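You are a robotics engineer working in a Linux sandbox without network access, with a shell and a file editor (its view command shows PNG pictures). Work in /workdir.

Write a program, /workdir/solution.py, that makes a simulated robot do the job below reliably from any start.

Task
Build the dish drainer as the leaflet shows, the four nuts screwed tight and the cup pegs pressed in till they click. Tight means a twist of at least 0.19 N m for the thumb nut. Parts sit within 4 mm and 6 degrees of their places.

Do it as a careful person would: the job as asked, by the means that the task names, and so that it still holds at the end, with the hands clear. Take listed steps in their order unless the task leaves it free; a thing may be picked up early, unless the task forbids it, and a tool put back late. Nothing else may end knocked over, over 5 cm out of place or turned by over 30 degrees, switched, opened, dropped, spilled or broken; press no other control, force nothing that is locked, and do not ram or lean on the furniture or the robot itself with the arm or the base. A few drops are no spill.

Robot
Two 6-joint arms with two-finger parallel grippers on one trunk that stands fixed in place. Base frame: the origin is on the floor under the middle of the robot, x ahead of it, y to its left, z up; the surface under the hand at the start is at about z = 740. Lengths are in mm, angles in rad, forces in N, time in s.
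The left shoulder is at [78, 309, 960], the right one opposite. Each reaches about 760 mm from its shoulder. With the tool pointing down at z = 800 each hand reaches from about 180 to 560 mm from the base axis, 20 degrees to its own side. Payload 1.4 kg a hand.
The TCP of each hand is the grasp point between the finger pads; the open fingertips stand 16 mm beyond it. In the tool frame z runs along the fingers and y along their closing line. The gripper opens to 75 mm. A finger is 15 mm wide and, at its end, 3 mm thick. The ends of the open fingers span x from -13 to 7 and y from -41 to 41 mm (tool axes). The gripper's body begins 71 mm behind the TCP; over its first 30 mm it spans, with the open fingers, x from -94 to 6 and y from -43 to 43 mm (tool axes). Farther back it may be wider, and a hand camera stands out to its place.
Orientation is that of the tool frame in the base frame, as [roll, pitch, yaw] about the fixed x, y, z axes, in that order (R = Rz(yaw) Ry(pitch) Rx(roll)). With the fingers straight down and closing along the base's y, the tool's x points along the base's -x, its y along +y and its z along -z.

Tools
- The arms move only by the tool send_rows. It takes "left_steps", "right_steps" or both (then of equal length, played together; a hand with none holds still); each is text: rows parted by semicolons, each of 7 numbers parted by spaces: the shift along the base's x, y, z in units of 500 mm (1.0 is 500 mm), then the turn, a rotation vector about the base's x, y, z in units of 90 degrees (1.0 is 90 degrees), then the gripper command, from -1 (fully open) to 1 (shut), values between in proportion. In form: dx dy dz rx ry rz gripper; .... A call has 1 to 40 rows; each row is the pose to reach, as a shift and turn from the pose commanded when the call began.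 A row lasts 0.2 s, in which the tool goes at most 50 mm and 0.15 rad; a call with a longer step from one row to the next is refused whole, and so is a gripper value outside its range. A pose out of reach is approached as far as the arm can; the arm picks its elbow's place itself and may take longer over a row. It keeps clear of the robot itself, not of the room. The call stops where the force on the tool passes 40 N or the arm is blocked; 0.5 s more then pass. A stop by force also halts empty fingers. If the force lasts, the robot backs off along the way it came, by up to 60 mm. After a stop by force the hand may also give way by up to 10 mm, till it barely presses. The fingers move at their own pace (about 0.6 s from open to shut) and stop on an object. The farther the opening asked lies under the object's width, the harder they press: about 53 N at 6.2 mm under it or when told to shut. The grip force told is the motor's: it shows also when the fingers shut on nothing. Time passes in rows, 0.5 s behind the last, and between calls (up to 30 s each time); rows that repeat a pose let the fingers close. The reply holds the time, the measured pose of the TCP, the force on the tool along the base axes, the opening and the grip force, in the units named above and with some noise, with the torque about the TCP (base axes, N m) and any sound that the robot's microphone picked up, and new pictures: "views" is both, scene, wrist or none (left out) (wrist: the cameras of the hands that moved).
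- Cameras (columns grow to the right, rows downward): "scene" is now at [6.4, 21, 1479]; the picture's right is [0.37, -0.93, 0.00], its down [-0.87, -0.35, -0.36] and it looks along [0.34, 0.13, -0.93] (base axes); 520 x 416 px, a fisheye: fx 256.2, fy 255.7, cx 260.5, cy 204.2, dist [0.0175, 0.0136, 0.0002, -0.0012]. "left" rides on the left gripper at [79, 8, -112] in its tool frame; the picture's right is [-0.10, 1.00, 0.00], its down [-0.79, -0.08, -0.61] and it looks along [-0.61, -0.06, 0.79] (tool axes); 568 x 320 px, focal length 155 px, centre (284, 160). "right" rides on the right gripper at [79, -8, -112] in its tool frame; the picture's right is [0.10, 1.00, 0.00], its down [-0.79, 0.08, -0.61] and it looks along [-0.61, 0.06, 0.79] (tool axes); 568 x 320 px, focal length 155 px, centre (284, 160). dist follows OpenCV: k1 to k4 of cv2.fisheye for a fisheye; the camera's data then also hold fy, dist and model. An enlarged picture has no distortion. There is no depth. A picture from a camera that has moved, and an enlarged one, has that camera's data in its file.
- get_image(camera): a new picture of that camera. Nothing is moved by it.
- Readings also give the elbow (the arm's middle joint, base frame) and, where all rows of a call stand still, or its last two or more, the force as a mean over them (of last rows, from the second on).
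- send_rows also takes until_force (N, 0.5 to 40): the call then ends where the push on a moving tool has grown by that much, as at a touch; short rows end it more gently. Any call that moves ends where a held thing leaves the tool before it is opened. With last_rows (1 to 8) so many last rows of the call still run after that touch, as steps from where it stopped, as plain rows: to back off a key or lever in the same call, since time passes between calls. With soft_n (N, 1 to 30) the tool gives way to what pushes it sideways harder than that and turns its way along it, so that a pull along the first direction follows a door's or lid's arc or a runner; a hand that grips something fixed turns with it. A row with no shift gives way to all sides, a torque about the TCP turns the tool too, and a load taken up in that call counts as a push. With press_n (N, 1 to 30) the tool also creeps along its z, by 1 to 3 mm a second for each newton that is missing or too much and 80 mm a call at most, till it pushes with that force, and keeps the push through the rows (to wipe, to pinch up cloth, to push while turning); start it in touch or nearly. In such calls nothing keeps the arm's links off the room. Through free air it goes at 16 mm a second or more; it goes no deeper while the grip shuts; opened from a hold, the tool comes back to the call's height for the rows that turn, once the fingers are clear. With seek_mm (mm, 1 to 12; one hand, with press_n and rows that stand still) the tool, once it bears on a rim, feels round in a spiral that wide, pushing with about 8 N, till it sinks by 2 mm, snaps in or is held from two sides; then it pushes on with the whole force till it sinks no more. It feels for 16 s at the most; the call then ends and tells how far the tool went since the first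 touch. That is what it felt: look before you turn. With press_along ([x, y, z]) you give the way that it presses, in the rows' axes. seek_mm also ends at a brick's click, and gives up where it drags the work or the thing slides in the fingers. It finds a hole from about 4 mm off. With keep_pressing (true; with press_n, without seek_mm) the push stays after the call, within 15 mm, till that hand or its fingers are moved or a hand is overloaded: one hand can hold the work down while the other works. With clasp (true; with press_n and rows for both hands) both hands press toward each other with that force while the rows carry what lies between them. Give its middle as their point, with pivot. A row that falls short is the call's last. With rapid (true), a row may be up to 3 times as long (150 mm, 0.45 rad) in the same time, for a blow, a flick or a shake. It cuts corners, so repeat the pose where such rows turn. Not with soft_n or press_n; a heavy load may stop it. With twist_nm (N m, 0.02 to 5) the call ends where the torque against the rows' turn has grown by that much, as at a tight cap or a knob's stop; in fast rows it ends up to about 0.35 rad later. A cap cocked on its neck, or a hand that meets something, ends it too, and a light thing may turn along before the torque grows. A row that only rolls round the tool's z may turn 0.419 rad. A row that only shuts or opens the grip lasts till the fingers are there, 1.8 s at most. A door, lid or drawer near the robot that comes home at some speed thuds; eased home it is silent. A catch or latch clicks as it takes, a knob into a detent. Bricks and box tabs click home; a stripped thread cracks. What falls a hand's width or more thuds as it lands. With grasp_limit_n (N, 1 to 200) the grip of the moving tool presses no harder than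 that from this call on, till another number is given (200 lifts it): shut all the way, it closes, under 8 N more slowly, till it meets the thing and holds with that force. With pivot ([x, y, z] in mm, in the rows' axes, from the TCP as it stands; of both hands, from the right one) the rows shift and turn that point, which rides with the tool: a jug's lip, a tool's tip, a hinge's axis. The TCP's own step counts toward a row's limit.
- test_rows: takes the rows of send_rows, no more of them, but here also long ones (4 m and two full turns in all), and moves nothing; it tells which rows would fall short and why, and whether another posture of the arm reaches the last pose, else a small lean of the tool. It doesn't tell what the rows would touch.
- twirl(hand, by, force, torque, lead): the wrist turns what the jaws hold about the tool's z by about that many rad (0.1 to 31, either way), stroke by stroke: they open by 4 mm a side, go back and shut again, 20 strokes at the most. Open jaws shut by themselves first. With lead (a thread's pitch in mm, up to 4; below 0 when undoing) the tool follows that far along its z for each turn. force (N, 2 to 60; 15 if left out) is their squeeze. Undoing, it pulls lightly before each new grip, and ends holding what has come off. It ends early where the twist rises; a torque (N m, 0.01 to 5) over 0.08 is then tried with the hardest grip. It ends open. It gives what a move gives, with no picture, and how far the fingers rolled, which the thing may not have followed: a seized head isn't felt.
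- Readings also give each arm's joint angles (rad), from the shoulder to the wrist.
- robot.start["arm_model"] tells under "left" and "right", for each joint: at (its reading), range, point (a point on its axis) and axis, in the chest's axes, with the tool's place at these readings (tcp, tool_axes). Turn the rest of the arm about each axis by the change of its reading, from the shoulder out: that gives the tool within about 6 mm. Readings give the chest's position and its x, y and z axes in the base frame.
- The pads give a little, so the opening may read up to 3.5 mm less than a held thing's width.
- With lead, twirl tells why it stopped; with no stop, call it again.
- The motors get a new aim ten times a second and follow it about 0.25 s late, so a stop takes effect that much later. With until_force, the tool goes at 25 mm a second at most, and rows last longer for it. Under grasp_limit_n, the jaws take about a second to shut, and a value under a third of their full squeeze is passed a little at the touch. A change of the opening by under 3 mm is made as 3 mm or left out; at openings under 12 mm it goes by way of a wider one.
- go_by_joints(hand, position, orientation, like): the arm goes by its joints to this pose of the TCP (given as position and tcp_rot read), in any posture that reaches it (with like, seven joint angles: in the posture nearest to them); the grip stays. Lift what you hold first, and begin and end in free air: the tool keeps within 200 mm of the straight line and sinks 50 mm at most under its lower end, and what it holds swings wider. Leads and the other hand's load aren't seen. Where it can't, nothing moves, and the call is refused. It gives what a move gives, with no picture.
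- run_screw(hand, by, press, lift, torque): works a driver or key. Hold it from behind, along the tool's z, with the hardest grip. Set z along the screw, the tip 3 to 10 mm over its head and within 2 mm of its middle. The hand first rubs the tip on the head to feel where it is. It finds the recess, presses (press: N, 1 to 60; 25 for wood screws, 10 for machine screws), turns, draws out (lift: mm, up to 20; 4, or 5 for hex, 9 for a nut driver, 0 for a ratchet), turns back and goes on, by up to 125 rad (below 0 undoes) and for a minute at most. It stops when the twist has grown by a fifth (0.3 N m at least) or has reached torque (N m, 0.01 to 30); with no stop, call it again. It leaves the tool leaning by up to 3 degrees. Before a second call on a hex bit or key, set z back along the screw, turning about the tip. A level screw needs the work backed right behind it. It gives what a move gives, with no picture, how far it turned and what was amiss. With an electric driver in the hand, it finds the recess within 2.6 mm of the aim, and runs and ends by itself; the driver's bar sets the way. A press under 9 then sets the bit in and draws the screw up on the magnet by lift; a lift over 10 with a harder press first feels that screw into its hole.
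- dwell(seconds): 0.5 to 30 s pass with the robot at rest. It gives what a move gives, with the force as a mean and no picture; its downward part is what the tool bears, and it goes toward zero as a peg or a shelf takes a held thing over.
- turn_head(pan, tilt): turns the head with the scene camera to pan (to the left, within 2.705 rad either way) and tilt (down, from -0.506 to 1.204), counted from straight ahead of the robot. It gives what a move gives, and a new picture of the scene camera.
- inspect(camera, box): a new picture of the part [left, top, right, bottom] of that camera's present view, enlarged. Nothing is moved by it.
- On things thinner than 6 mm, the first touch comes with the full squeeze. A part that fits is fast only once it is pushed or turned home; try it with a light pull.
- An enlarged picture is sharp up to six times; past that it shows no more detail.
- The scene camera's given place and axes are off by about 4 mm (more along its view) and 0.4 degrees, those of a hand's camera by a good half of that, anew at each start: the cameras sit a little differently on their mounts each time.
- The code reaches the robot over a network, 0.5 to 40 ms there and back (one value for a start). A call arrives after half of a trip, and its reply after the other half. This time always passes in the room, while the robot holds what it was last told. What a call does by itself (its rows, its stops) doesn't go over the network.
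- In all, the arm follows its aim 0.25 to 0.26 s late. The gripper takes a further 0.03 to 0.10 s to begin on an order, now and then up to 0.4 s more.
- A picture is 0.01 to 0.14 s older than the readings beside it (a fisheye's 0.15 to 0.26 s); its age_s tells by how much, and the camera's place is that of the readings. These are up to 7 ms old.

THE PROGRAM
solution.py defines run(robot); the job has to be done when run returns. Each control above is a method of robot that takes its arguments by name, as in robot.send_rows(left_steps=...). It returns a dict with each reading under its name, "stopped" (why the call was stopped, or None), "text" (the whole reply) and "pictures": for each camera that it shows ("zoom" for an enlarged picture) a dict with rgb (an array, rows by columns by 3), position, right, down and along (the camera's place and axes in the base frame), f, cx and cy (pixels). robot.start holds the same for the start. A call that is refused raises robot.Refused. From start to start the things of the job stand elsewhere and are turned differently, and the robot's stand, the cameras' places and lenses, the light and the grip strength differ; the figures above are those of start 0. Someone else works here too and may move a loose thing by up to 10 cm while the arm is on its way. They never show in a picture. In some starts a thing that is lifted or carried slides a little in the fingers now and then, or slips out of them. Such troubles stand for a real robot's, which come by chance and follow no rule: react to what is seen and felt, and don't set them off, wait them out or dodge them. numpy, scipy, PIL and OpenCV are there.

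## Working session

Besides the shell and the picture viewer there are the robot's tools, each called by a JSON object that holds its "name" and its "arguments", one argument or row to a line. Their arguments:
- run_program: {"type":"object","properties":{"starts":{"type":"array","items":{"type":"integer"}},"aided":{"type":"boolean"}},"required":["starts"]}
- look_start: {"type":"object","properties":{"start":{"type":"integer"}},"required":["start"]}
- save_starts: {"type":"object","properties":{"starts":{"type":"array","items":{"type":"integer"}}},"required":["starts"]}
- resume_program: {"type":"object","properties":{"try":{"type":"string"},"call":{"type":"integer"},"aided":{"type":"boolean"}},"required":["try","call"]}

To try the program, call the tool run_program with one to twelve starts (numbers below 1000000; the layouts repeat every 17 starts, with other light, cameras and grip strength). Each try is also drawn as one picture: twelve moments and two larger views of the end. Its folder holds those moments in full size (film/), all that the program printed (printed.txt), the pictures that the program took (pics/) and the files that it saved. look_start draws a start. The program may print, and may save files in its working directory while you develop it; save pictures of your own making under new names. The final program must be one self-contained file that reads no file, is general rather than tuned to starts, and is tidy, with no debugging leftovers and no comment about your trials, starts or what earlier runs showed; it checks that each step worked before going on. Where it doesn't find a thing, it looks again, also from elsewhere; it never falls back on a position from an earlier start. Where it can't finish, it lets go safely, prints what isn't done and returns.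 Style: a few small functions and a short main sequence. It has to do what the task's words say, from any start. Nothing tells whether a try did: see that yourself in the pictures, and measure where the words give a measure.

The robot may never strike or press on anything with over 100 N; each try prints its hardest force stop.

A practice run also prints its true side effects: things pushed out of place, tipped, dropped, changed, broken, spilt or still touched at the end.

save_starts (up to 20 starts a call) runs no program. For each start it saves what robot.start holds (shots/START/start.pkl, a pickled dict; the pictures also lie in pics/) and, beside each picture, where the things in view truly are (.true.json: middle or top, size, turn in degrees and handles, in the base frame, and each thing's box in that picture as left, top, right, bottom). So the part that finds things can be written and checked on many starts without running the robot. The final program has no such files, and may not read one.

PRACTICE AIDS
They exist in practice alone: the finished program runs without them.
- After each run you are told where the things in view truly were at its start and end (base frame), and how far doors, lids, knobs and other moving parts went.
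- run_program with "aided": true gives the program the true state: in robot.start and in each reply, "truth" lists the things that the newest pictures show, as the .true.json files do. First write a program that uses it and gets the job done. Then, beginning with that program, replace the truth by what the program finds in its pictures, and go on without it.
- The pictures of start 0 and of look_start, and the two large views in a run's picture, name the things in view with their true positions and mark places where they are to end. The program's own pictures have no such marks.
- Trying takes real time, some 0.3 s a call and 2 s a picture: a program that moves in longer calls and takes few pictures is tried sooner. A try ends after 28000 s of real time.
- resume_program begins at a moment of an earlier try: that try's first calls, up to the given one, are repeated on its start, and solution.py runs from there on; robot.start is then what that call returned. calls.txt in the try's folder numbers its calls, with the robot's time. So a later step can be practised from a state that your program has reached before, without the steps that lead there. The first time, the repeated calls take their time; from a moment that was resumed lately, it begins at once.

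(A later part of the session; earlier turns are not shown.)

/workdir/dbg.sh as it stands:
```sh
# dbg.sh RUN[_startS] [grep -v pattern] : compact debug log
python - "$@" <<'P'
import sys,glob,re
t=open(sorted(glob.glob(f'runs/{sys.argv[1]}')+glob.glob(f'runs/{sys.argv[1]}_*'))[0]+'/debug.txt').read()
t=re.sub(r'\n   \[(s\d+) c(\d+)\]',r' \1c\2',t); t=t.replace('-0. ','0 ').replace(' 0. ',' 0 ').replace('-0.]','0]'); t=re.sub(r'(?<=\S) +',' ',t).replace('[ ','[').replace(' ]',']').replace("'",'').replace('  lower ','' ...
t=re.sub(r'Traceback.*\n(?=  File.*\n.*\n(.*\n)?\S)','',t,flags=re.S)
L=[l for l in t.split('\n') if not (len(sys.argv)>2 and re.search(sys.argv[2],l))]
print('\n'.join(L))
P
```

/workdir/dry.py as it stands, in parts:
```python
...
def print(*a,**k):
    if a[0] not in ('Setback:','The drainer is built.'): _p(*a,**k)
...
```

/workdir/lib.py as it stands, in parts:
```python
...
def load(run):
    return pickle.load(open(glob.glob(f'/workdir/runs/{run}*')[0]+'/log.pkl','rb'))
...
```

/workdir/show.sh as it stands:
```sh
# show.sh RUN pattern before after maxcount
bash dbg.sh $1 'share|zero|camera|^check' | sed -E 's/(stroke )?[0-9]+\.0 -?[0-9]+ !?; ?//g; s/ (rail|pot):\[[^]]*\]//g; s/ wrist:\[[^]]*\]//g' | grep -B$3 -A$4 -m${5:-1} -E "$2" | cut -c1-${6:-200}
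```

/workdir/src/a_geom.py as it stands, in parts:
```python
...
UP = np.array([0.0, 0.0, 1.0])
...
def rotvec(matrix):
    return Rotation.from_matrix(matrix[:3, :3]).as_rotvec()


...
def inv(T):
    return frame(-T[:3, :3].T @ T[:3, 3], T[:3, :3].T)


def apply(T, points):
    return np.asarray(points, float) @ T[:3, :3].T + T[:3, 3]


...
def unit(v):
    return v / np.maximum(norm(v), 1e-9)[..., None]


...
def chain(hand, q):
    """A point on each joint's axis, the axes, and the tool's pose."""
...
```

```bash
cd /workdir && cat src/f_plan.py; sed -n 60,152p src/b_shapes.py
```

```text
# ---------------------------------------------------------------- planning

Grip = collections.namedtuple("Grip", "height opening width headings turns offsets give lift entry rim seated")
EVERY_WAY, BOTH_WAYS = np.arange(0, 360, 15), (0, 180)
TWIST = [15, -15, 30, -30]
# Where the pads take each part and how far it lines itself up between them; the heights that clear its seats;
# how much too high it rests on the rim of its place, and under which height it must be inside.
GRIPS = {"rail": Grip(11, 36, 24, (0,), BOTH_WAYS, (0, 25, -25, 50, -50), [], 15, 37, None, 6),
         "nut": Grip(9.5, 38, 25, (0,), EVERY_WAY, (0,), [], 15, 11, 5.3, 2.6),
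         "tall hoop": Grip(116, 26, 12, (90,), BOTH_WAYS, (0,), [], 36, 27, 20, 10),
         "low hoop": Grip(82, 26, 12, (90,), BOTH_WAYS, (0,), [], 36, 27, 20, 10),
         "peg": Grip(85, 34, 16, (0,), EVERY_WAY, (0,), [], 22, 21, 14.5, 9.5),
         "pot": Grip(68, 75, 56, (0,), EVERY_WAY, (0,), [], 15, 16, 9.2, 4.6),
         "divider": Grip(85, 40, 22, (0, 90), BOTH_WAYS, (0,), TWIST, 15, 84, 76, 10),
         "rim": Grip(17.5, 20, 4, (0,), BOTH_WAYS, (0, 15, -15, 30, -30), [], 25, 25, None, None)}
TILTS = np.radians([-20, -10, 0, 10, 20, 28, 35, 42, 48, 52, 55, 58, 63])
SLIDE, ASTRAY, OVERHANG = 16, 38.0, {"base": 36, "hoop holder": 60}
Transfer = collections.namedtuple("Transfer", "cost hand part take hold")
NO_WAY = Transfer(np.inf, None, None, None, None)


@functools.lru_cache(None)
def skin(kind):
    """Points all over a shape's surface."""
    points = []
    for solid in SHAPES[kind]:
        low, high = solid.corners.min(0), solid.corners.max(0)
        grid = corners(*[np.linspace(a + 0.1, b - 0.1, int((b - a) / 9) + 2) for a, b in zip(low, high)])
        depth = (grid @ solid.planes[:, :3].T + solid.planes[:, 3]).max(1)
        points += [grid[(depth < 0) & (depth > -5)]] + [np.linspace(a, b, int(norm(b - a) / 8) + 2) for a, b in solid.ends]
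    points = np.vstack(points)
    return points[np.unique(np.round(points / 4), axis=0, return_index=True)[1]]


def hand_skin(opening):
    return np.vstack([skin("finger+") + (0, opening / 2, 0), skin("finger-") - (0, opening / 2, 0), skin("palm")])


def grasp(point, heading, tilt):
    """The tool's pose that has a point between the pads; nearer their tips where the tool leans far."""
    return tool_pose(point, heading, tilt) @ frame(-PAD - np.clip(17 * tilt - 13, 0, 3.5) * UP)


def map_pixels(points):
    return (MAP_CORNER - points[:, :2])[:, ::-1] / CELL


def hull_mask(points):
    mask = np.zeros(MAP_SIZE, np.uint8)
    fill(mask, map_pixels(points), 1)
    return mask > 0


class Room:
    """The heights of all that stands around, widened by a tight and by a roomy margin.
    After a setback its costs are shuffled a little, so that the next try is not the same."""

    def __init__(self, world, without=()):
        heights = world.clutter.copy()
        solids = [apply(body.pose, solid.corners) for body in world.standing(without) for solid in body.solids if solid.bulk]
        for points in sorted(solids, key=lambda points: points[:, 2].max()):
            fill(heights, map_pixels(points), float(points[:, 2].max()))
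        self.heights, self.whim = np.maximum(heights, world.clutter), world.whim
        self.tight, self.roomy = [cv2.dilate(self.heights, cv2.getStructuringElement(cv2.MORPH_ELLIPSE, (k, k))) for k in (3, 13)]

    def clearance(self, poses, points, roomy=False):
        """How far some points, which ride on the poses, stay above things and off the robot's plate."""
        p = points @ np.swapaxes(poses[..., :3, :3], -1, -2) + poses[..., None, :3, 3]
        x, z = p[..., 0], p[..., 2]
        plate = np.hypot(np.maximum(x - PLATE_X, 0), z - z.clip(*PLATE_Z)) - PLATE_MARGIN
        return np.minimum(z - (self.roomy if roomy else self.tight)[cells_of(p)], plate).min(-1)

    def cost(self, hand, poses, opening, lift):
        """How awkward it is for a hand to come down by the lift to each pose; infinite if it cannot."""
        cost = np.maximum(strain(hand.joints_to(poses)), strain(hand.joints_to(raised(poses, lift))))
        fine, points = np.isfinite(cost), hand_skin(opening)
        tight, roomy = self.clearance(poses[fine], points), self.clearance(poses[fine], points[points[:, 2] < -15], True)
        cost[fine] += np.where(tight < -0.5, np.inf, np.clip(1 - roomy / 10, 0, 1.5))
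        return cost + min(self.whim, 1) * np.random.default_rng(self.whim).random(cost.shape)


def exits(room, hand, T, points):
    """Postures with room around them that lie in a straight, rising line from a pose; and the length of each line."""
    inward = unit((shoulder(hand.name) - T[:3, 3]) * (1, 1, 0))
    ways = [UP, UP + 0.4 * inward, UP + inward, UP + (0.7, 0, 0), UP + (2, 0, 0)]
    for height, way in [(0, UP), *itertools.product((20, 45, 75, 110, 150, 200), ways)]:
        poses = np.array([shifted(T, u * way) for u in np.linspace(0, height, height // 8 + 1)])
        postures, clear = hand.joints_to(poses), room.clearance(poses, points)
        reachable = np.isfinite(postures[-1]).all() and np.isfinite(strain(postures[1:], 0.02)).all()
        if reachable and clear.min() >= min(clear[0], 2) and room.clearance(poses[-1], points, True) > 12:
            yield postures[-1], height * (1 + norm(way - UP)) / 2


def tilt_cost(tilt):
    return (np.maximum(abs(tilt), -1.5 * tilt) / 0.6) ** 2


def turns_of(kind):
    return np.array([frame(rotation=rz(a)) for a in np.radians(GRIPS[kind].turns)])


def plan_transfer(room, hands, part, goal, room_there=None):
    """The easiest way for one hand to take a part and set it at a goal: the tool's pose there and on the part."""
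    grip, best = GRIPS[part.kind], NO_WAY._replace(part=part)
    ways = list(itertools.product(np.radians(grip.headings), TILTS, grip.offsets))
    holds = np.array([grasp((x, 0, grip.height), heading, tilt) for heading, tilt, x in ways])
    variants = turns_of(part.kind) @ holds[:, None]
    gives = np.radians([0] + grip.give)
    takes = part.pose @ np.array([frame(rotation=rz(a)) for a in gives]) @ variants[:, :, None]
    way_cost = np.array([tilt_cost(tilt) + (x / 45) ** 2 for _, tilt, x in ways])
    entry = grip.entry if goal[2, 3] > TABLE_Z + 1 else 15
    for hand in hands:
        take = (room.cost(hand, takes, grip.opening, grip.lift) + (gives / 0.3) ** 2).reshape(len(ways), -1)
        cost = way_cost + take.min(1) + (room_there or room).cost(hand, goal @ variants, grip.width + 6, entry + 8).min(1)
        for i in cost.argsort()[:4]:
            pose = takes[i].reshape(-1, 4, 4)[take[i].argmin()]
            if cost[i] < best.cost and any(exits(room, hand, raised(pose, grip.lift), hand_skin(grip.opening))):
                best = Transfer(cost[i], hand, part, pose, holds[i])
    return best


def stretch(*places):
    """How far one arm has to stretch to get to all these places."""
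    return np.min([sum(np.maximum(norm((p - shoulder(hand))[..., :2]) - 430, 0) for p in places) for hand in SIDE], 0) / 80


def plan_rest(world, part, goal=None, avoid=None):
    """A free place on the table to set a part down: out of a mask's way, or on the way to a goal."""
    room, here = Room(world, [part]), part.pose
    taken = (room.heights > TABLE_Z) | ~world.table | (avoid if avoid is not None else False)
    space = distance_to(taken)[::10, ::10].ravel()
    spots = MAP[::10, ::10].reshape(-1, 3)
    rank = stretch(spots, part.place) + stretch(spots, spots if goal is None else goal[:3, 3])
    rank += np.maximum(60 - space, 0) / 20 + norm(spots - part.place) / 400
    rank[(space < min(GRIPS[part.kind].width, 30) + 5) | (norm(spots - part.place) < 30)] = np.inf
    best = (np.inf, None, None)
    for _ in range(14):
        i = rank.argmin()
        if np.isinf(rank[i]):
            break
        for yaw in {yaw_of(here), yaw_of(here if goal is None or part.kind in ROUND else goal)}:
            spot = on_table(*spots[i, :2], yaw)
            if room.clearance(spot, skin(part.kind), True) < -1:
                continue
            first = plan_transfer(room, world.hands, part, spot)
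            cost = first.cost + rank[i] / 2
            if goal is not None and cost < best[0]:
                cost += plan_transfer(room, world.hands, Body(part.kind, spot), goal).cost
            best = min(best, (cost, first, spot), key=lambda option: option[0])
        rank[norm(spots - spots[i]) < 45] = np.inf
    return best


def free_spot(world, hand):
    """The roomiest place on the table within a hand's easy reach."""
    space = distance_to((Room(world).heights > TABLE_Z) | ~world.table) - abs(norm((MAP - shoulder(hand.name))[..., :2]) - 380) / 3
    return on_table(*MAP[np.unravel_index(space.argmax(), MAP_SIZE)][:2], yaw_of(hand.held.pose))


def small_things(world, but):
    return [b for b in world.standing([but]) if b.parent is None and b.kind in ("nut", "pot", "divider")]


def in_way(thing, shifts, other):
    """For each of some shifts of a thing, whether another, small one lies in its way."""
    path = shifts[:, None] * np.linspace(0.1, 1, 12)[:, None]
    beside = abs(apply(inv(thing.pose), other.place - path)[..., :2]) - skin(thing.kind)[:, :2].max(0)
    now = abs(apply(inv(thing.pose), other.place)[:2]) - skin(thing.kind)[:, :2].max(0)
    return norm(beside.clip(0)).min(1) < min(norm(skin(other.kind)[:, :2]).max() + 12, norm(now.clip(0)) - 0.5)


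def slide_costs(world, thing, shifts):
    """What it costs to clear the way for each of some shifts of a thing; infinite if it would meet something large,
    end hard by a loose rail or under the robot, or hang too far over the table's edge."""
    small, side = small_things(world, thing), np.linspace(-1, 1, 21)
    edge = np.vstack([corners(side, (-1, 1), [0]), corners((-1, 1), side, [0])]) * (skin(thing.kind).max(0) + 3)
    path, cost = shifts[:, None] * np.linspace(0, 1, 12)[:, None], np.zeros(len(shifts))
    rails = [hull_mask(extent([b])) for b in world.standing([thing, world.base]) if b.kind == "rail"]
    tests = [(Room(world, [thing] + small).heights > TABLE_Z, edge, path), (MAP[..., 0] < 215, edge, path[:, [0, -1]]),
             (distance_to(world.table) > OVERHANG.get(thing.kind, 12), edge, path[:, [0, -1]])]
    for mask, points, where in tests + [(distance_to(rail) < 14, edge, path[:, [0, -1]]) for rail in rails]:
        touching = mask[cells_of(apply(thing.pose, points) + where[:, :, None])].sum(-1)
        cost[(touching > touching[:, :1]).any(1)] = np.inf
    for other in small:
        cost[in_way(thing, shifts, other)] += np.inf if other in world.stuck or thing.kind in GRIPS else 1.5
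    return cost


def plan_shift(world, jobs):
    """Where to slide the base so that jobs (hands, point on the base, weight) come within easy reach."""
    shifts = corners(np.arange(-220, 31, 10), np.arange(-200, 201, 10), [0])
    cost = np.where(norm(shifts) > 0, 2 + norm(shifts) / 150, 0) + slide_costs(world, world.base, shifts)
    for hands, point, weight in jobs:
        reach = np.min([norm((apply(world.base.pose, point) + shifts - shoulder(hand))[:, :2]) for hand in hands], 0)
        cost += weight * (np.maximum(reach - 450, 0) / 50) ** 2
    return shifts[cost.argmin()]


def plan_drag(world, thing, shift):
    """The easiest way to slide a thing: the base by its rim, a holder by what it holds, a part by itself."""
    handles, lead = [body for body in world.family(thing) if body.kind in GRIPS], np.zeros(3)
    if thing is world.base:
        way = shift @ thing.pose[:3, :3]
        lead = way / (abs(way[:2]) / (148, 108)).max()
        handles = [Body("rim", frame((np.clip(lead[0], -125, 125), np.copysign(108, way[1]), 0)), thing),
                   Body("rim", frame((np.copysign(148, way[0]), np.clip(lead[1], -85, 85), 0), rz(np.pi / 2)), thing)]
    plans = [plan_transfer(Room(world, [h]), world.hands, h, shifted(h.pose, shift), Room(world, [thing] + small_things(world, thing)))
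             for h in handles]
    return min(plans, default=NO_WAY, key=lambda plan: plan.cost + norm(plan.part.place - apply(thing.pose, lead)) / 40)


def plan_room(world, part, cost_then):
    """Which neighbour of a part to slide, and how, so that a cost falls most.
    A holder goes far only if it will still hold something to pull it back by."""
    best = (np.inf, None, None)
    for thing in [b for b in world.standing()[:-1] if b.parent is None and b is not part]:
        here, far = thing.local, thing in world.slid and any(b.kind != part.kind for b in world.family(thing)[1:])
        if norm(apply(here, skin(thing.kind)) - part.place).min() > 150 and thing is not world.base:
            continue
        shifts = lathe(0, 0, [(32, 0)] + [(60, 0), (90, 0), (120, 0)] * far, 8) @ here[:3, :3].T
        for shift, cost in zip(shifts, slide_costs(world, thing, shifts) + norm(shifts) / 150):
            astray = thing in world.slid and norm(world.slid[thing] + shift) > ASTRAY
            if cost < best[0] and (far or not astray):
                thing.local = shifted(here, shift)
                cost, thing.local = cost + cost_then() + 0.6 * astray, here
                if cost < best[0]:
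                    best = min(best, (cost + plan_drag(world, thing, shift).cost / 2, thing, shift), key=lambda option: option[0])
    return best


def plan_strokes(room, hands, nut):
    """The hand, its tilt and the range of headings for turning a nut clockwise."""
    headings, best = np.radians(np.arange(360, -360, -6)), (np.inf, None, 0, 0, 0)
    for hand, tilt in itertools.product(hands, TILTS[TILTS > -0.1]):
        poses = np.array([grasp(nut + GRIPS["nut"].height * UP, heading, tilt) for heading in headings[:60]])
        cost = np.tile(room.cost(hand, poses, 34, 25), 2)
        for steps in range(6, 27, 2):
            worst = np.lib.stride_tricks.sliding_window_view(cost, steps + 1).max(1)
            i = worst.argmin()
            if worst[i] + tilt_cost(tilt) + 30 / steps < best[0]:
                best = (worst[i] + tilt_cost(tilt) + 30 / steps, hand, tilt, headings[i], headings[i + steps])
    return best


def plan_route(room, hand, goal, opening):
    """Joint postures that lead the hand, and what it holds, from above where it is to above a goal."""
    points = hand_skin(opening)
    if hand.held:
        held = apply(hand.held.pose, skin(hand.held.kind))
        points = np.vstack([points, apply(inv(hand.pose), np.vstack([held, held - 0.6 * SLIDE * UP]))])
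    starts, ends = [list(exits(room, hand, T, points)) for T in (hand.pose, goal)]
    draws = np.random.default_rng(0).uniform((220, -150, 830, -2.6, -0.1), (520, 480, 1100, 2.6, 0.6), (300, 5))
    poses = np.array([tool_pose(draw[:3] * (1, SIDE[hand.name], 1), *draw[3:]) for draw in draws])
    poses = poses[np.isfinite(strain(hand.joints_to(poses)))]
    stops = np.array([q for q, _ in ends + starts] + list(hand.joints_to(poses[room.clearance(poses, points, True) > 20])))
    length = norm((stops[:, None] - stops) * (400, 350, 300, 200, 200, 130)) + 40
    to_go = (length[:, :len(ends)] + [extra for _, extra in ends]).min(1, initial=np.inf)
    to_go[:len(ends)] = [extra for _, extra in ends]
    queue, reached = sorted((extra + to_go[i], extra, [i]) for i, (_, extra) in enumerate(starts, len(ends))), set()
    for _ in range(6000):
        if not queue or not ends:
            break
        _, so_far, path = heapq.heappop(queue)
        if path[-1] in reached:
            continue
        if len(path) > 1:
            leg = np.linspace(*stops[path[-2:]], int(length[path[-2], path[-1]] / 16))[1:-1]
            if any(room.clearance(hand.true_pose(q), points, True) < 12 for q in [*leg[2::4], *leg]):
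                continue
        if path[-1] < len(ends):
            return stops[path]
        reached.add(path[-1])
        for i, step in enumerate(length[path[-1]]):
            if i not in reached:
                heapq.heappush(queue, (so_far + step + to_go[i], so_far + step, path + [i]))
    raise Trouble(f"the {hand.name} hand finds no free way to {goal[:3, 3].round()}")


HOOP_X = [-85.0, -51.0, -17.0, 17.0, 51.0, 85.0]
RAIL_HEIGHT, THREAD, HOOP_SPAN = 20.0, 6.2, 80.0
HOLDER_TOP, PEG_HOLDER_TOP = 34.0, 20.0
PLATE_X, PLATE_Z, PLATE_MARGIN = 165.0, (785.0, 840.0), 14.0


def base_shape():
    solids = [Solid(corners((-150, 150), (-110, 110), (0, FLOOR)), "tray", False)]
    for s in (-1, 1):
        solids.append(Solid(corners((-150, 150), (s * 106, s * 110), (0, RIM_TOP)), "tray"))
        solids.append(Solid(corners((s * 146, s * 150), (-110, 110), (0, RIM_TOP)), "tray"))
        for y in RAIL_Y:
            solids.append(Solid(lathe(s * STUD_X, y, [(3, FLOOR), (3, 28)], 12), "tray", False))
            solids.append(Solid(lathe(s * STUD_X, y, [(3, 28), (3, STUD_TOP - 1), (2, STUD_TOP)], 16), "steel"))
    for x, y in SOCKETS:
        solids += [Solid(lathe(x, y, [(11, FLOOR), (11, SOCKET_TOP - 1)]), "tray", False), spot(x, y, SOCKET_TOP - 1, 6.3, "pit")]
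    return solids + [Solid(lathe(*RING, [(33, FLOOR), (33, RING_TOP)]), "tray", False)]


def rail_shape():
    holes = [spot(x, 0, z, 3.4) for x in [-STUD_X, STUD_X] + HOOP_X for z in (0, RAIL_HEIGHT)]
    return [Solid(corners((-140, 140), (-12, 12), (0, RAIL_HEIGHT)), "wood")] + holes


def nut_shape():
    return [Solid(lathe(0, 0, [(12.2, 0), (12.7, 0.6), (12.7, 13.4), (12.2, 14)]), "black")]


def hoop_shape(height, paint):
    solids, wire = [Solid(rounded_box((-6, 6), (-27.6, 27.6), (height - 13, height), 2), paint)], height - 6.5
    for s in (-1, 1):
        y = s * HOOP_SPAN / 2
        bend = [(0, y, wire - 10), (0, y - s * 3, wire - 3), (0, y - s * 10, wire), (0, y - s * 13, wire)]
        solids.append(Solid(rod((0, y, 0), bend[0], 2.5), "steel"))
        solids += [Solid(rod(a, b, 2.5, 6), "steel", False) for a, b in zip(bend, bend[1:])]
    return solids


def peg_shape():
    return [Solid(lathe(0, 0, [(6, 0), (6, 14)]), "wood"), Solid(lathe(0, 0, [(8, 14), (8, 85)]), "wood"),
            Solid(lathe(0, 0, [(8.3, 85), (8.3, 95.5), (4.6, 99.3)]), "teal")]


def pot_shape():
    return [Solid(lathe(0, 0, [(28, 0), (28, 80)], 36), "white"), spot(0, 0, 80, 25.5, "shade")]


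def divider_shape():
    return [Solid(lathe(0, 0, [(23.4, 0), (23.4, 3.7)], 32), "teal"),
            Solid(corners((-20.6, 20.6), (-1.3, 1.3), (3, 73.5)), "teal"),
            Solid(rounded_box((-10.6, 10.6), (-5.7, 5.7), (73.5, 99), 2), "teal")]


def hoop_holder_shape():
    holes = [spot(42 * (i - 2.5), s * HOOP_SPAN / 2, HOLDER_TOP, 3.4, traced=False) for i in range(6) for s in (-1, 1)]
    return [Solid(corners((-125, 125), (-55, 55), (0, HOLDER_TOP)), "wood")] + holes


def peg_holder_shape():
    return [Solid(corners((-80, 80), (-30, 30), (0, PEG_HOLDER_TOP)), "wood")]


def finger_shape(s):
    """One finger, in the tool frame, with its pad at y = 0."""
    sections = [((-3.6, 3.2), 1.5, 16), ((-7, 6), 2.5, 14.8), ((-27, 5.3), 7.6, -11), ((-48.5, 6.3), 24.5, -53),
                ((-40, 5), 12, -22), ((-94, 6), 20, -42), ((-94, 6), 24, -58)]
    cuts = [corners(x, (0, s * thick), (z,)) for x, thick, z in sections]
    return [Solid(np.vstack(cuts[:3]), "robot"), Solid(np.vstack(cuts[2:4]), "robot"), Solid(np.vstack(cuts[4:]), "robot", False)]


def palm_shape():
    """The gripper's body, the wrist behind it and the camera on its rod."""
    return [Solid(corners((-94, 6), (-48, 48), (-85, -55)), "robot", False),
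            Solid(lathe(-44, 0, [(32, -200), (32, -85)], 12), "robot", False),
            Solid(corners((-44, 80), (-12, 12), (-128, -118)), "robot", False),
            Solid(corners((0, 26), (-22, 22), (-13, 13)) @ ry(0.91).T + (80, 0, -113), "robot", False)]


def trunk_shape():
    """The plate that carries the arms, and the arms' feet."""
    feet = [Solid(lathe(*shoulder(hand)[:2], [(72, PLATE_Z[1]), (72, 990)], 12), "robot", False) for hand in SIDE]
    return feet + [Solid(corners((-200, PLATE_X), (-450, 450), PLATE_Z), "robot", False, bulk=False)]


SHAPES = {"base": base_shape(), "rail": rail_shape(), "nut": nut_shape(), "tall hoop": hoop_shape(121, "teal"),
          "low hoop": hoop_shape(86, "white"), "peg": peg_shape(), "pot": pot_shape(), "divider": divider_shape(),
          "hoop holder": hoop_holder_shape(), "peg holder": peg_holder_shape(),
          "trunk": trunk_shape(),
          "finger+": finger_shape(1), "finger-": finger_shape(-1), "palm": palm_shape()}
ROUND = ("nut", "peg", "pot")
SLENDER = ("tall hoop", "low hoop", "peg")
```

```bash
cd /workdir && cat > pegs2.py <<'E'
import pickle,sys,glob,numpy as np
np.set_printoptions(precision=1,suppress=True,linewidth=200)
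exec(open('src/a_geom.py').read())
PAD=np.array([-1.5,0,9])
for d in sorted(sum([glob.glob(f'runs/{r}_*') for r in sys.argv[1:]],[])):
    try: J=pickle.load(open(d+'/jlog.pkl','rb'))
    except: continue
    i=0
    while i<len(J):
        if 'push' in J[i][3]:
            j=i
            while 'push' in J[j][3]: j+=1
            T0=chain(J[i-1][1],J[i-1][5])[2]; p0=apply(T0,PAD)
            tilt=np.degrees(np.arccos(-T0[2,2])); w=unit((T0[:3,3]-chain(J[i-1][1],J[i-1][5])[0][4])*(1,1,0))
            out=[]
            for e in J[i:j-1]:
                T=chain(e[1],e[5])[2]; dp=apply(T,PAD)-p0
                out.append('%.1f,%.1f'%(dp@w,dp@np.cross(UP,w)))
            print(d[5:],J[i][0],J[i][1][0],'tilt %.0f'%tilt,'n',j-i-1,' '.join(out),'rot',(rotvec(T@inv(T0))*1e3).round())
            i=j
        i+=1
E
python pegs2.py 052 | cut -c1-190
```

```text
052_start51 1364 l tilt 2 n 3 -0.8,0.1 -1.3,0.0 -2.0,-0.1 rot [ 3. 14.  2.]
052_start51 1415 l tilt 2 n 4 -1.0,1.1 -1.5,1.3 -1.4,1.8 -1.8,1.5 rot [ 1.  4. -1.]
052_start51 1466 l tilt 2 n 4 -1.1,0.6 -1.4,1.4 -1.9,1.5 -2.4,1.8 rot [ 4. -1. -2.]
052_start52 1617 l tilt 4 n 4 -2.3,-0.1 -3.8,-0.3 -4.6,-0.2 -5.3,-0.2 rot [16.  5.  2.]
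052_start52 1670 l tilt 4 n 5 -0.8,0.9 -1.8,1.2 -2.6,1.9 -3.0,2.0 -3.7,1.9 rot [22. -2. -3.]
052_start52 1727 l tilt 3 n 5 -1.2,0.3 -2.0,0.9 -2.8,0.9 -3.4,0.6 -4.0,0.6 rot [21.  9. -4.]
052_start53 1598 l tilt 6 n 4 -0.5,0.2 -0.5,0.7 -0.3,0.9 -0.1,0.8 rot [ -9.   3. -13.]
052_start53 1650 l tilt 5 n 4 -0.7,0.2 -0.6,0.7 -0.2,0.8 -0.7,1.2 rot [-18.   3. -17.]
052_start53 1704 l tilt 23 n 6 -2.1,-0.3 -3.7,-1.4 -5.1,-1.6 -6.7,-2.6 -8.8,-2.0 -11.1,-1.5 rot [  6.  -6. -39.]
052_start54 1610 l tilt 27 n 9 -1.0,-1.3 -2.7,-1.8 -5.5,-2.3 -7.1,-3.0 -8.8,-3.3 -10.7,-3.3 -12.6,-3.6 -13.6,-3.9 -15.2,-4.1 rot [46. 72. 37.]
052_start54 1681 l tilt 22 n 5 -0.3,-0.7 -1.2,-1.3 -1.9,-2.0 -5.0,-1.9 -6.5,-2.0 rot [27. 48. 21.]
052_start54 1736 l tilt 6 n 5 -1.4,-1.1 -1.3,-2.3 -0.8,-3.0 -0.6,-3.3 -2.3,-2.3 rot [36. 11. 29.]
052_start54 1794 l tilt 7 n 9 -2.5,-0.1 -4.5,-0.7 -6.2,-0.9 -8.7,-1.5 -9.8,-2.3 -10.8,-2.0 -12.3,-1.2 -13.8,-1.3 -14.4,-1.8 rot [-1. 72. 44.]
052_start54 1866 l tilt 7 n 6 -2.4,-0.5 -3.4,-1.0 -3.9,-1.0 -4.5,-1.6 -6.2,-2.5 -8.0,-3.8 rot [ 7. 46. 11.]
052_start56 1475 l tilt 2 n 4 -1.8,2.1 -2.4,2.9 -3.1,4.1 -4.2,5.1 rot [ 17. -29.  23.]
052_start56 1527 l tilt 1 n 5 -2.2,1.8 -2.7,2.8 -3.7,3.8 -5.4,5.2 -7.5,5.8 rot [ 22. -27.  20.]
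052_start56 1579 l tilt 10 n 9 -2.9,1.2 -4.9,2.2 -5.6,3.0 -6.8,4.0 -7.8,4.6 -8.7,5.7 -9.8,5.6 -10.9,5.7 -11.8,6.4 rot [ 23. -44.  23.]
052_start56 1628 l tilt 9 n 4 -1.2,1.4 -1.2,1.9 -1.3,2.4 -2.2,3.0 rot [46. -7. 15.]
052_start59 1359 l tilt 3 n 6 -1.0,0.3 -2.1,1.1 -2.3,1.1 -2.7,1.2 -3.8,1.4 -4.2,1.2 rot [21. 13. 25.]
052_start59 1415 l tilt 8 n 9 -2.0,0.2 -3.2,0.7 -4.4,0.7 -7.2,0.6 -8.9,0.3 -9.6,0.1 -10.3,0.3 -11.3,0.4 -11.8,0.2 rot [18. 22. 55.]
052_start61 1409 l tilt 1 n 4 -1.3,-0.0 -2.6,0.4 -3.2,0.5 -4.4,0.7 rot [-5.  6. 16.]
052_start61 1464 l tilt 1 n 4 -1.4,1.5 -1.7,1.9 -1.9,2.3 -2.0,2.3 rot [-7. -3. 13.]
052_start61 1515 l tilt 2 n 4 -1.4,1.0 -1.6,1.6 -2.2,2.0 -3.1,2.4 rot [ -9. -11.   8.]
052_start62 1465 l tilt 1 n 4 -0.7,0.9 -0.8,1.4 -1.4,1.6 -1.8,2.0 rot [-2. -0. 10.]
052_start62 1516 l tilt 1 n 5 -1.1,1.2 -1.1,1.8 -1.2,1.9 -1.5,2.3 -1.5,1.8 rot [-2.  2. 21.]
052_start62 1570 l tilt 1 n 5 -0.8,0.3 -1.3,0.6 -1.7,0.3 -1.5,-0.4 -2.0,-0.3 rot [ 5. 12. 24.]
052_start65 1531 l tilt 2 n 4 -2.4,-0.3 -3.1,-0.7 -3.7,-0.8 -4.2,-1.2 rot [16. 18.  1.]
052_start65 1588 l tilt 2 n 6 -2.4,1.5 -3.4,1.9 -4.4,1.9 -5.1,2.3 -5.6,2.2 -6.6,2.5 rot [41. 11. -4.]
052_start65 1647 l tilt 2 n 4 -2.5,1.2 -3.4,1.4 -4.4,1.7 -5.7,1.6 rot [25.  8. -1.]
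052_start67 1458 l tilt 3 n 4 -1.3,0.7 -1.6,1.5 -1.8,1.9 -2.3,3.2 rot [-14.  -3.  -3.]
052_start67 1512 l tilt 2 n 4 -0.7,1.3 -1.0,1.8 -0.8,2.2 -1.3,2.6 rot [-6. -2. -5.]
052_start67 1566 l tilt 2 n 4 -0.2,0.6 -0.4,1.0 -0.3,1.3 -1.0,1.6 rot [-7. -4. -3.]
052_start78 1395 l tilt 1 n 4 -0.4,0.3 -0.6,0.8 -0.8,1.2 -2.0,1.4 rot [-13.  15.  -4.]
052_start78 1448 l tilt 2 n 5 -0.5,0.2 -1.7,0.7 -1.9,1.1 -2.3,1.5 -2.4,2.2 rot [-12.   4.  -5.]
052_start78 1501 l tilt 1 n 5 -1.0,0.5 -1.2,1.1 -1.4,1.4 -1.5,1.9 -1.7,1.7 rot [-23.   6.  -2.]
```

```bash
cd /workdir && for s in 65 78 51; do echo "== $s"; bash show.sh 052_start$s "^plan divider" 0 30 1 200 | grep -v "^lean"; done
```

```text
== 65
plan divider inf None [765.4 -395. 740.] [100. -66. 12.8]
relay 11.293243482876836 [580. -190. 740.]
  look {divider: 1.0} divider:[-0.2 -5.6 0 0 0 -5.9] s179c1713
  TRUE divider stand [-0.7 1.8 0] tilt 0 
  look {divider: 0.97} divider:[0 -0.7 0 0 0 -3.2] s180c1718
  TRUE divider stand [-0.1 2.1 0] tilt 0 
  there divider [-2.8 0.9 0.8] [0.2 0.1 0.2 1.7 3.9 -4.8]
  lifted divider 23.8 [5. -0.6 -1.5] 2.1
  slide [-1.8 0 -0.9]
  look {divider: 0.72} pinch:[-0.8 0 -0.4 -0.2 -22.5 0.7] s181c1730
  TRUE divider held [-1.4 3.5 -0.4] tilt 1 
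  miss [0.7 0.9 9.6 12.5 0.9 1.4]
5.8 0 3.2; lower 0.8 0 1.8; lower -0.7 0 2.4; lower -1.0 1 3.1;
  look {divider: 0.71} divider:[3.9 1.1 0 0 0 -38.2] s182c1743
  TRUE divider stand [-2.1 1.2 0] tilt 0 
CHECKPOINT divider1 1743
plan divider 0.6633890475354989 right [582.9 -192.8 740.] [100. -66. 12.8]
  look {divider: 0.57} divider:[0.8 -0.3 0 0 0 -14.4] s183c1748
  TRUE divider stand [-2. 0.4 0] tilt 0 
  look {divider: 0.58} divider:[0 0.2 0 0 0 -21.6] s184c1752
  TRUE divider stand [-1.8 0.5 0] tilt 0 
  there divider [1.6 0.6 1.3] [-0.6 -0.1 -0.2 -5.7 -1.9 -7.8]
  lifted divider 23.6 [-0.5 -0.5 -1.] 0.9
  slide [0. 0 0.]
  look {divider: 0.75, base: 0.49, rail: 0.9, pot: 0.91} pinch:[-0.3 0 -0.5 -1.2 4.6 0.7] base:[-0.9 1.4 0 0 0 -0.4] s185c1764
  TRUE divider held [-3.7 -3.5 0.1] tilt 0 rel [0.1 -1.2 0.1]
  miss [1.8 -1.1 12.3 -5.8 0.9 12.1]
  look {divider: 0.74, base: 0.56, rail: 0.89, pot: 0.96} pinch:[-0.4 0 -0.5 -0.8 5.9 0.5] base:[0.4 0.3 0 0 0 0.9] s186c1768
  TRUE divider held [-3.4 -3.8 0.3] tilt 0 rel [0 -1.3 0.3]
  miss [0 -0.1 0.5 -5.5 -2.9 2.6]
  look {divider: 0.73, base: 0.58, rail: 0.91, pot: 0.96} pinch:[-0.4 0 -0.5 -0.8 6.8 0.5] base:[-0.1 -0.1 0 0 0 -0.8] s187c1772
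== 78
plan divider 0.0 right [374.2 -401.2 740.] [100. -66. 12.8]
  look {divider: 1.0} divider:[-5.1 -0.4 0 0 0 -18.5] s164c1570
  TRUE divider stand [-2.6 -4.5 0] tilt 0 
  look {divider: 1.0} divider:[0 -0.2 0 0 0 0.9] s165c1575
  TRUE divider stand [-2.5 -4.7 0] tilt 0 
  there divider [2. 0.1 -1.2] [0.4 0 0.2 0.4 -1.7 0.8]
  lifted divider 10.9 [0.3 -0.3 -2.1] 2.2
  slide [0 0 -1.]
  look {divider: 0.96, base: 0.83, rail: 0.96, pot: 0.98} pinch:[-0.5 0 -0.9 0 0.4 0.8] base:[-1.4 0.1 0 0 0 -1.] s166c1590
  TRUE divider held [-2.3 -2.7 0.2] tilt 0 rel [0.4 -0.4 0.2]
  miss [-1.9 -0.2 11.4 -3.2 -5.5 -4.6]
  look {divider: 0.94, base: 0.82, rail: 0.95, pot: 0.93} pinch:[-0.4 0 -0.9 -0.2 0.2 0.6] base:[-0.2 -0.1 0 0 0 -1.5] s167c1594
  TRUE divider held [-2.3 -2.7 0.5] tilt 0 rel [0.7 -0.2 0.5]
  miss [1.9 -1.4 -1.3 -0.8 -7.3 3.6]
  look {divider: 0.93, base: 0.78, rail: 0.96, pot: 0.95} pinch:[-0.4 0 -0.8 -0.6 0.2 0.4] base:[0 0 0 0 0 -0.2] s168c1598
  TRUE divider held [-2.2 -3.1 0.9] tilt 1 rel [1.2 0 0.9]
  miss [-0.2 -0.3 0.1 3. 3.1 4.3]
79.2 0 -0.2; lower 75.6 0 1.0; lower 71.6 0 -1.4; lower 67.4 0 0.5; lower 62.1 0 1.1; lower 56.8 0 0.7; lower 51.3 0 1.9; lower 45.8 0 0.7; lower 40.3 0 2.1; lower 34.6 0 1.2; lower 28.4 0 0.5; lower 
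  slide [0 0 1.]
  look {divider: 1.0, base: 0.14, rail: 0.9, pot: 0.97} pinch:[0.4 0.1 0.1 -0.2 0.3 0.4] base:[1. -0.8 0 0 0 0.2] s169c1620
  TRUE divider held [-2.6 -2.9 -0.2] tilt 1 rel [0 0.4 -0.2]
SETBACK the divider or its place is not to be seen [<lambda>, build, do_step, add_part, carry, give, insert, g, sight] 1620
  slide [0. 0 0.]
  look {divider: 0.96, base: 0.81, rail: 0.95, pot: 0.95} pinch:[0.1 0 -0.5 0.6 -0.3 0.5] base:[-0.7 -0.4 0 0 0 -0.5] s171c1643
  TRUE divider held [-3.3 -2.8 0.3] tilt 0 rel [0.5 0.1 0.3]
  miss [-0.2 -1.4 11.5 2.6 -1.8 1.2]
  look {divider: 0.93, base: 0.78, rail: 0.97, pot: 0.92} pinch:[0.2 0 -0.3 -0.2 -0.8 0.4] base:[0 0.2 0 0 0 0.1] s172c1647
  TRUE divider held [-3.2 -2. 0.8] tilt 0 rel [-0.2 0 0.8]
  miss [0.7 -0.3 0 3.4 -4.6 0.9]
  look {divider: 0.94, base: 0.78, rail: 0.94, pot: 0.95} pinch:[0.1 0 -0.2 -0.1 1. 0.4] base:[0 -0.1 0 0 0 0.3] s173c1651
  TRUE divider held [-3. -2. 1.2] tilt 1 rel [-0.3 0.4 1.2]
== 51
plan divider 1.0920091896222313 right [631.3 -326.2 740.] [100. -66. 12.8]
  look {divider: 0.98} divider:[-4.2 1.1 0 0 0 21.] s159c1534
  TRUE divider stand [-3.1 -0.9 0] tilt 0 
  look {divider: 0.99} divider:[-1.9 -0.5 0 0 0 8.5] s160c1538
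  TRUE divider stand [-4.3 0.7 0] tilt 0 
  there divider [-6.1 0.8 0.5] [0.4 0.1 0.5 1.3 0.4 -2.8]
  lifted divider 21.1 [-0.3 0.2 -2.] 1.7
  slide [-0.6 0 -0.8]
  look {divider: 0.91, base: 0.25, rail: 0.95, pot: 0.87} pinch:[-0.8 0 -0.5 -1.9 0.2 1.4] base:[-0.1 0.9 0 0 0 0.8] s161c1550
  TRUE divider held [-2.8 -2.3 -1.1] tilt 2 rel [0.1 1.4 -1.1]
  miss [0.6 -2.5 13.1 -6. -1.6 7.8]
  look {divider: 0.91, base: 0.26, rail: 0.89, pot: 0.93} pinch:[-0.7 0 -0.5 -1.7 -0.8 1.2] base:[0.3 0.4 0 0 0 1.5] s162c1554
  TRUE divider held [-3.3 -2.4 -1.8] tilt 2 rel [-0.1 0.4 -1.8]
  miss [0.3 -2.4 -0.6 -4.1 -0.5 2.8]
  look {divider: 0.89, base: 0.38, rail: 0.88, pot: 0.94} pinch:[-0.7 0 -0.5 -1.2 -1.1 0.9] base:[0 0 0 0 0 0.2] s163c1558
  TRUE divider held [-3.2 -2.3 -0.8] tilt 1 rel [-0.2 0.3 -0.8]
  miss [1.6 0 0.4 1.5 -11.4 5.6]
80.9 0 -1.4; lower 76.6 0 -1.6; lower 73.1 0 -0.1; lower 68.0 0 1.3; lower 62.9 0 1.5; lower 57.2 0 1.7; lower 51.7 0 0.4; lower 46.5 0 1.1; lower 41.4 0 1.4; lower 36.6 0 0.7; lower 31.1 0 1.2; lower
  slide [6.9 0.1 9.8]
  look {divider: 0.22, base: 0.85, rail: 0.85, pot: 0.72} pinch:[0 0 0 0 0 0] base:[0.3 1. 0 0 0 3.3] s164c1579
  TRUE divider held [-4. -2.4 -12.4] tilt 1 rel [-0.5 -1.7 -12.4]
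SETBACK the divider or its place is not to be seen [<lambda>, build, do_step, add_part, carry, give, insert, g, sight] 1579
  slide [5.1 0.1 7.4]
  look {divider: 0.09, base: 0.24, rail: 0.92, pot: 0.91} pinch:[0 0 0 0.1 2.9 0] base:[0 0.1 0 0 0 -2.5] s166c1600
  TRUE divider held [-1.8 -2.5 -22.8] tilt 2 rel [-0.5 0.6 -22.8]
SETBACK the divider or its place is not to be seen [<lambda>, build, give, insert, line_up, g, sight] 1600
  slide [0.6 0 0.8]
  look {divider: 0.11, base: 0.26, rail: 0.93, pot: 0.9} pinch:[0.1 -0.1 0 2.9 2.8 -2.] base:[-0.1 0.3 0 0 0 -1.] s168c1620
  TRUE divider held [-1.5 -3.2 -23.1] tilt 2 rel [0.4 0.7 -23.1]
SETBACK the divider or its place is not to be seen [<lambda>, build, give, insert, line_up, g, sight] 1620
  slide [1.1 0 1.6]
```

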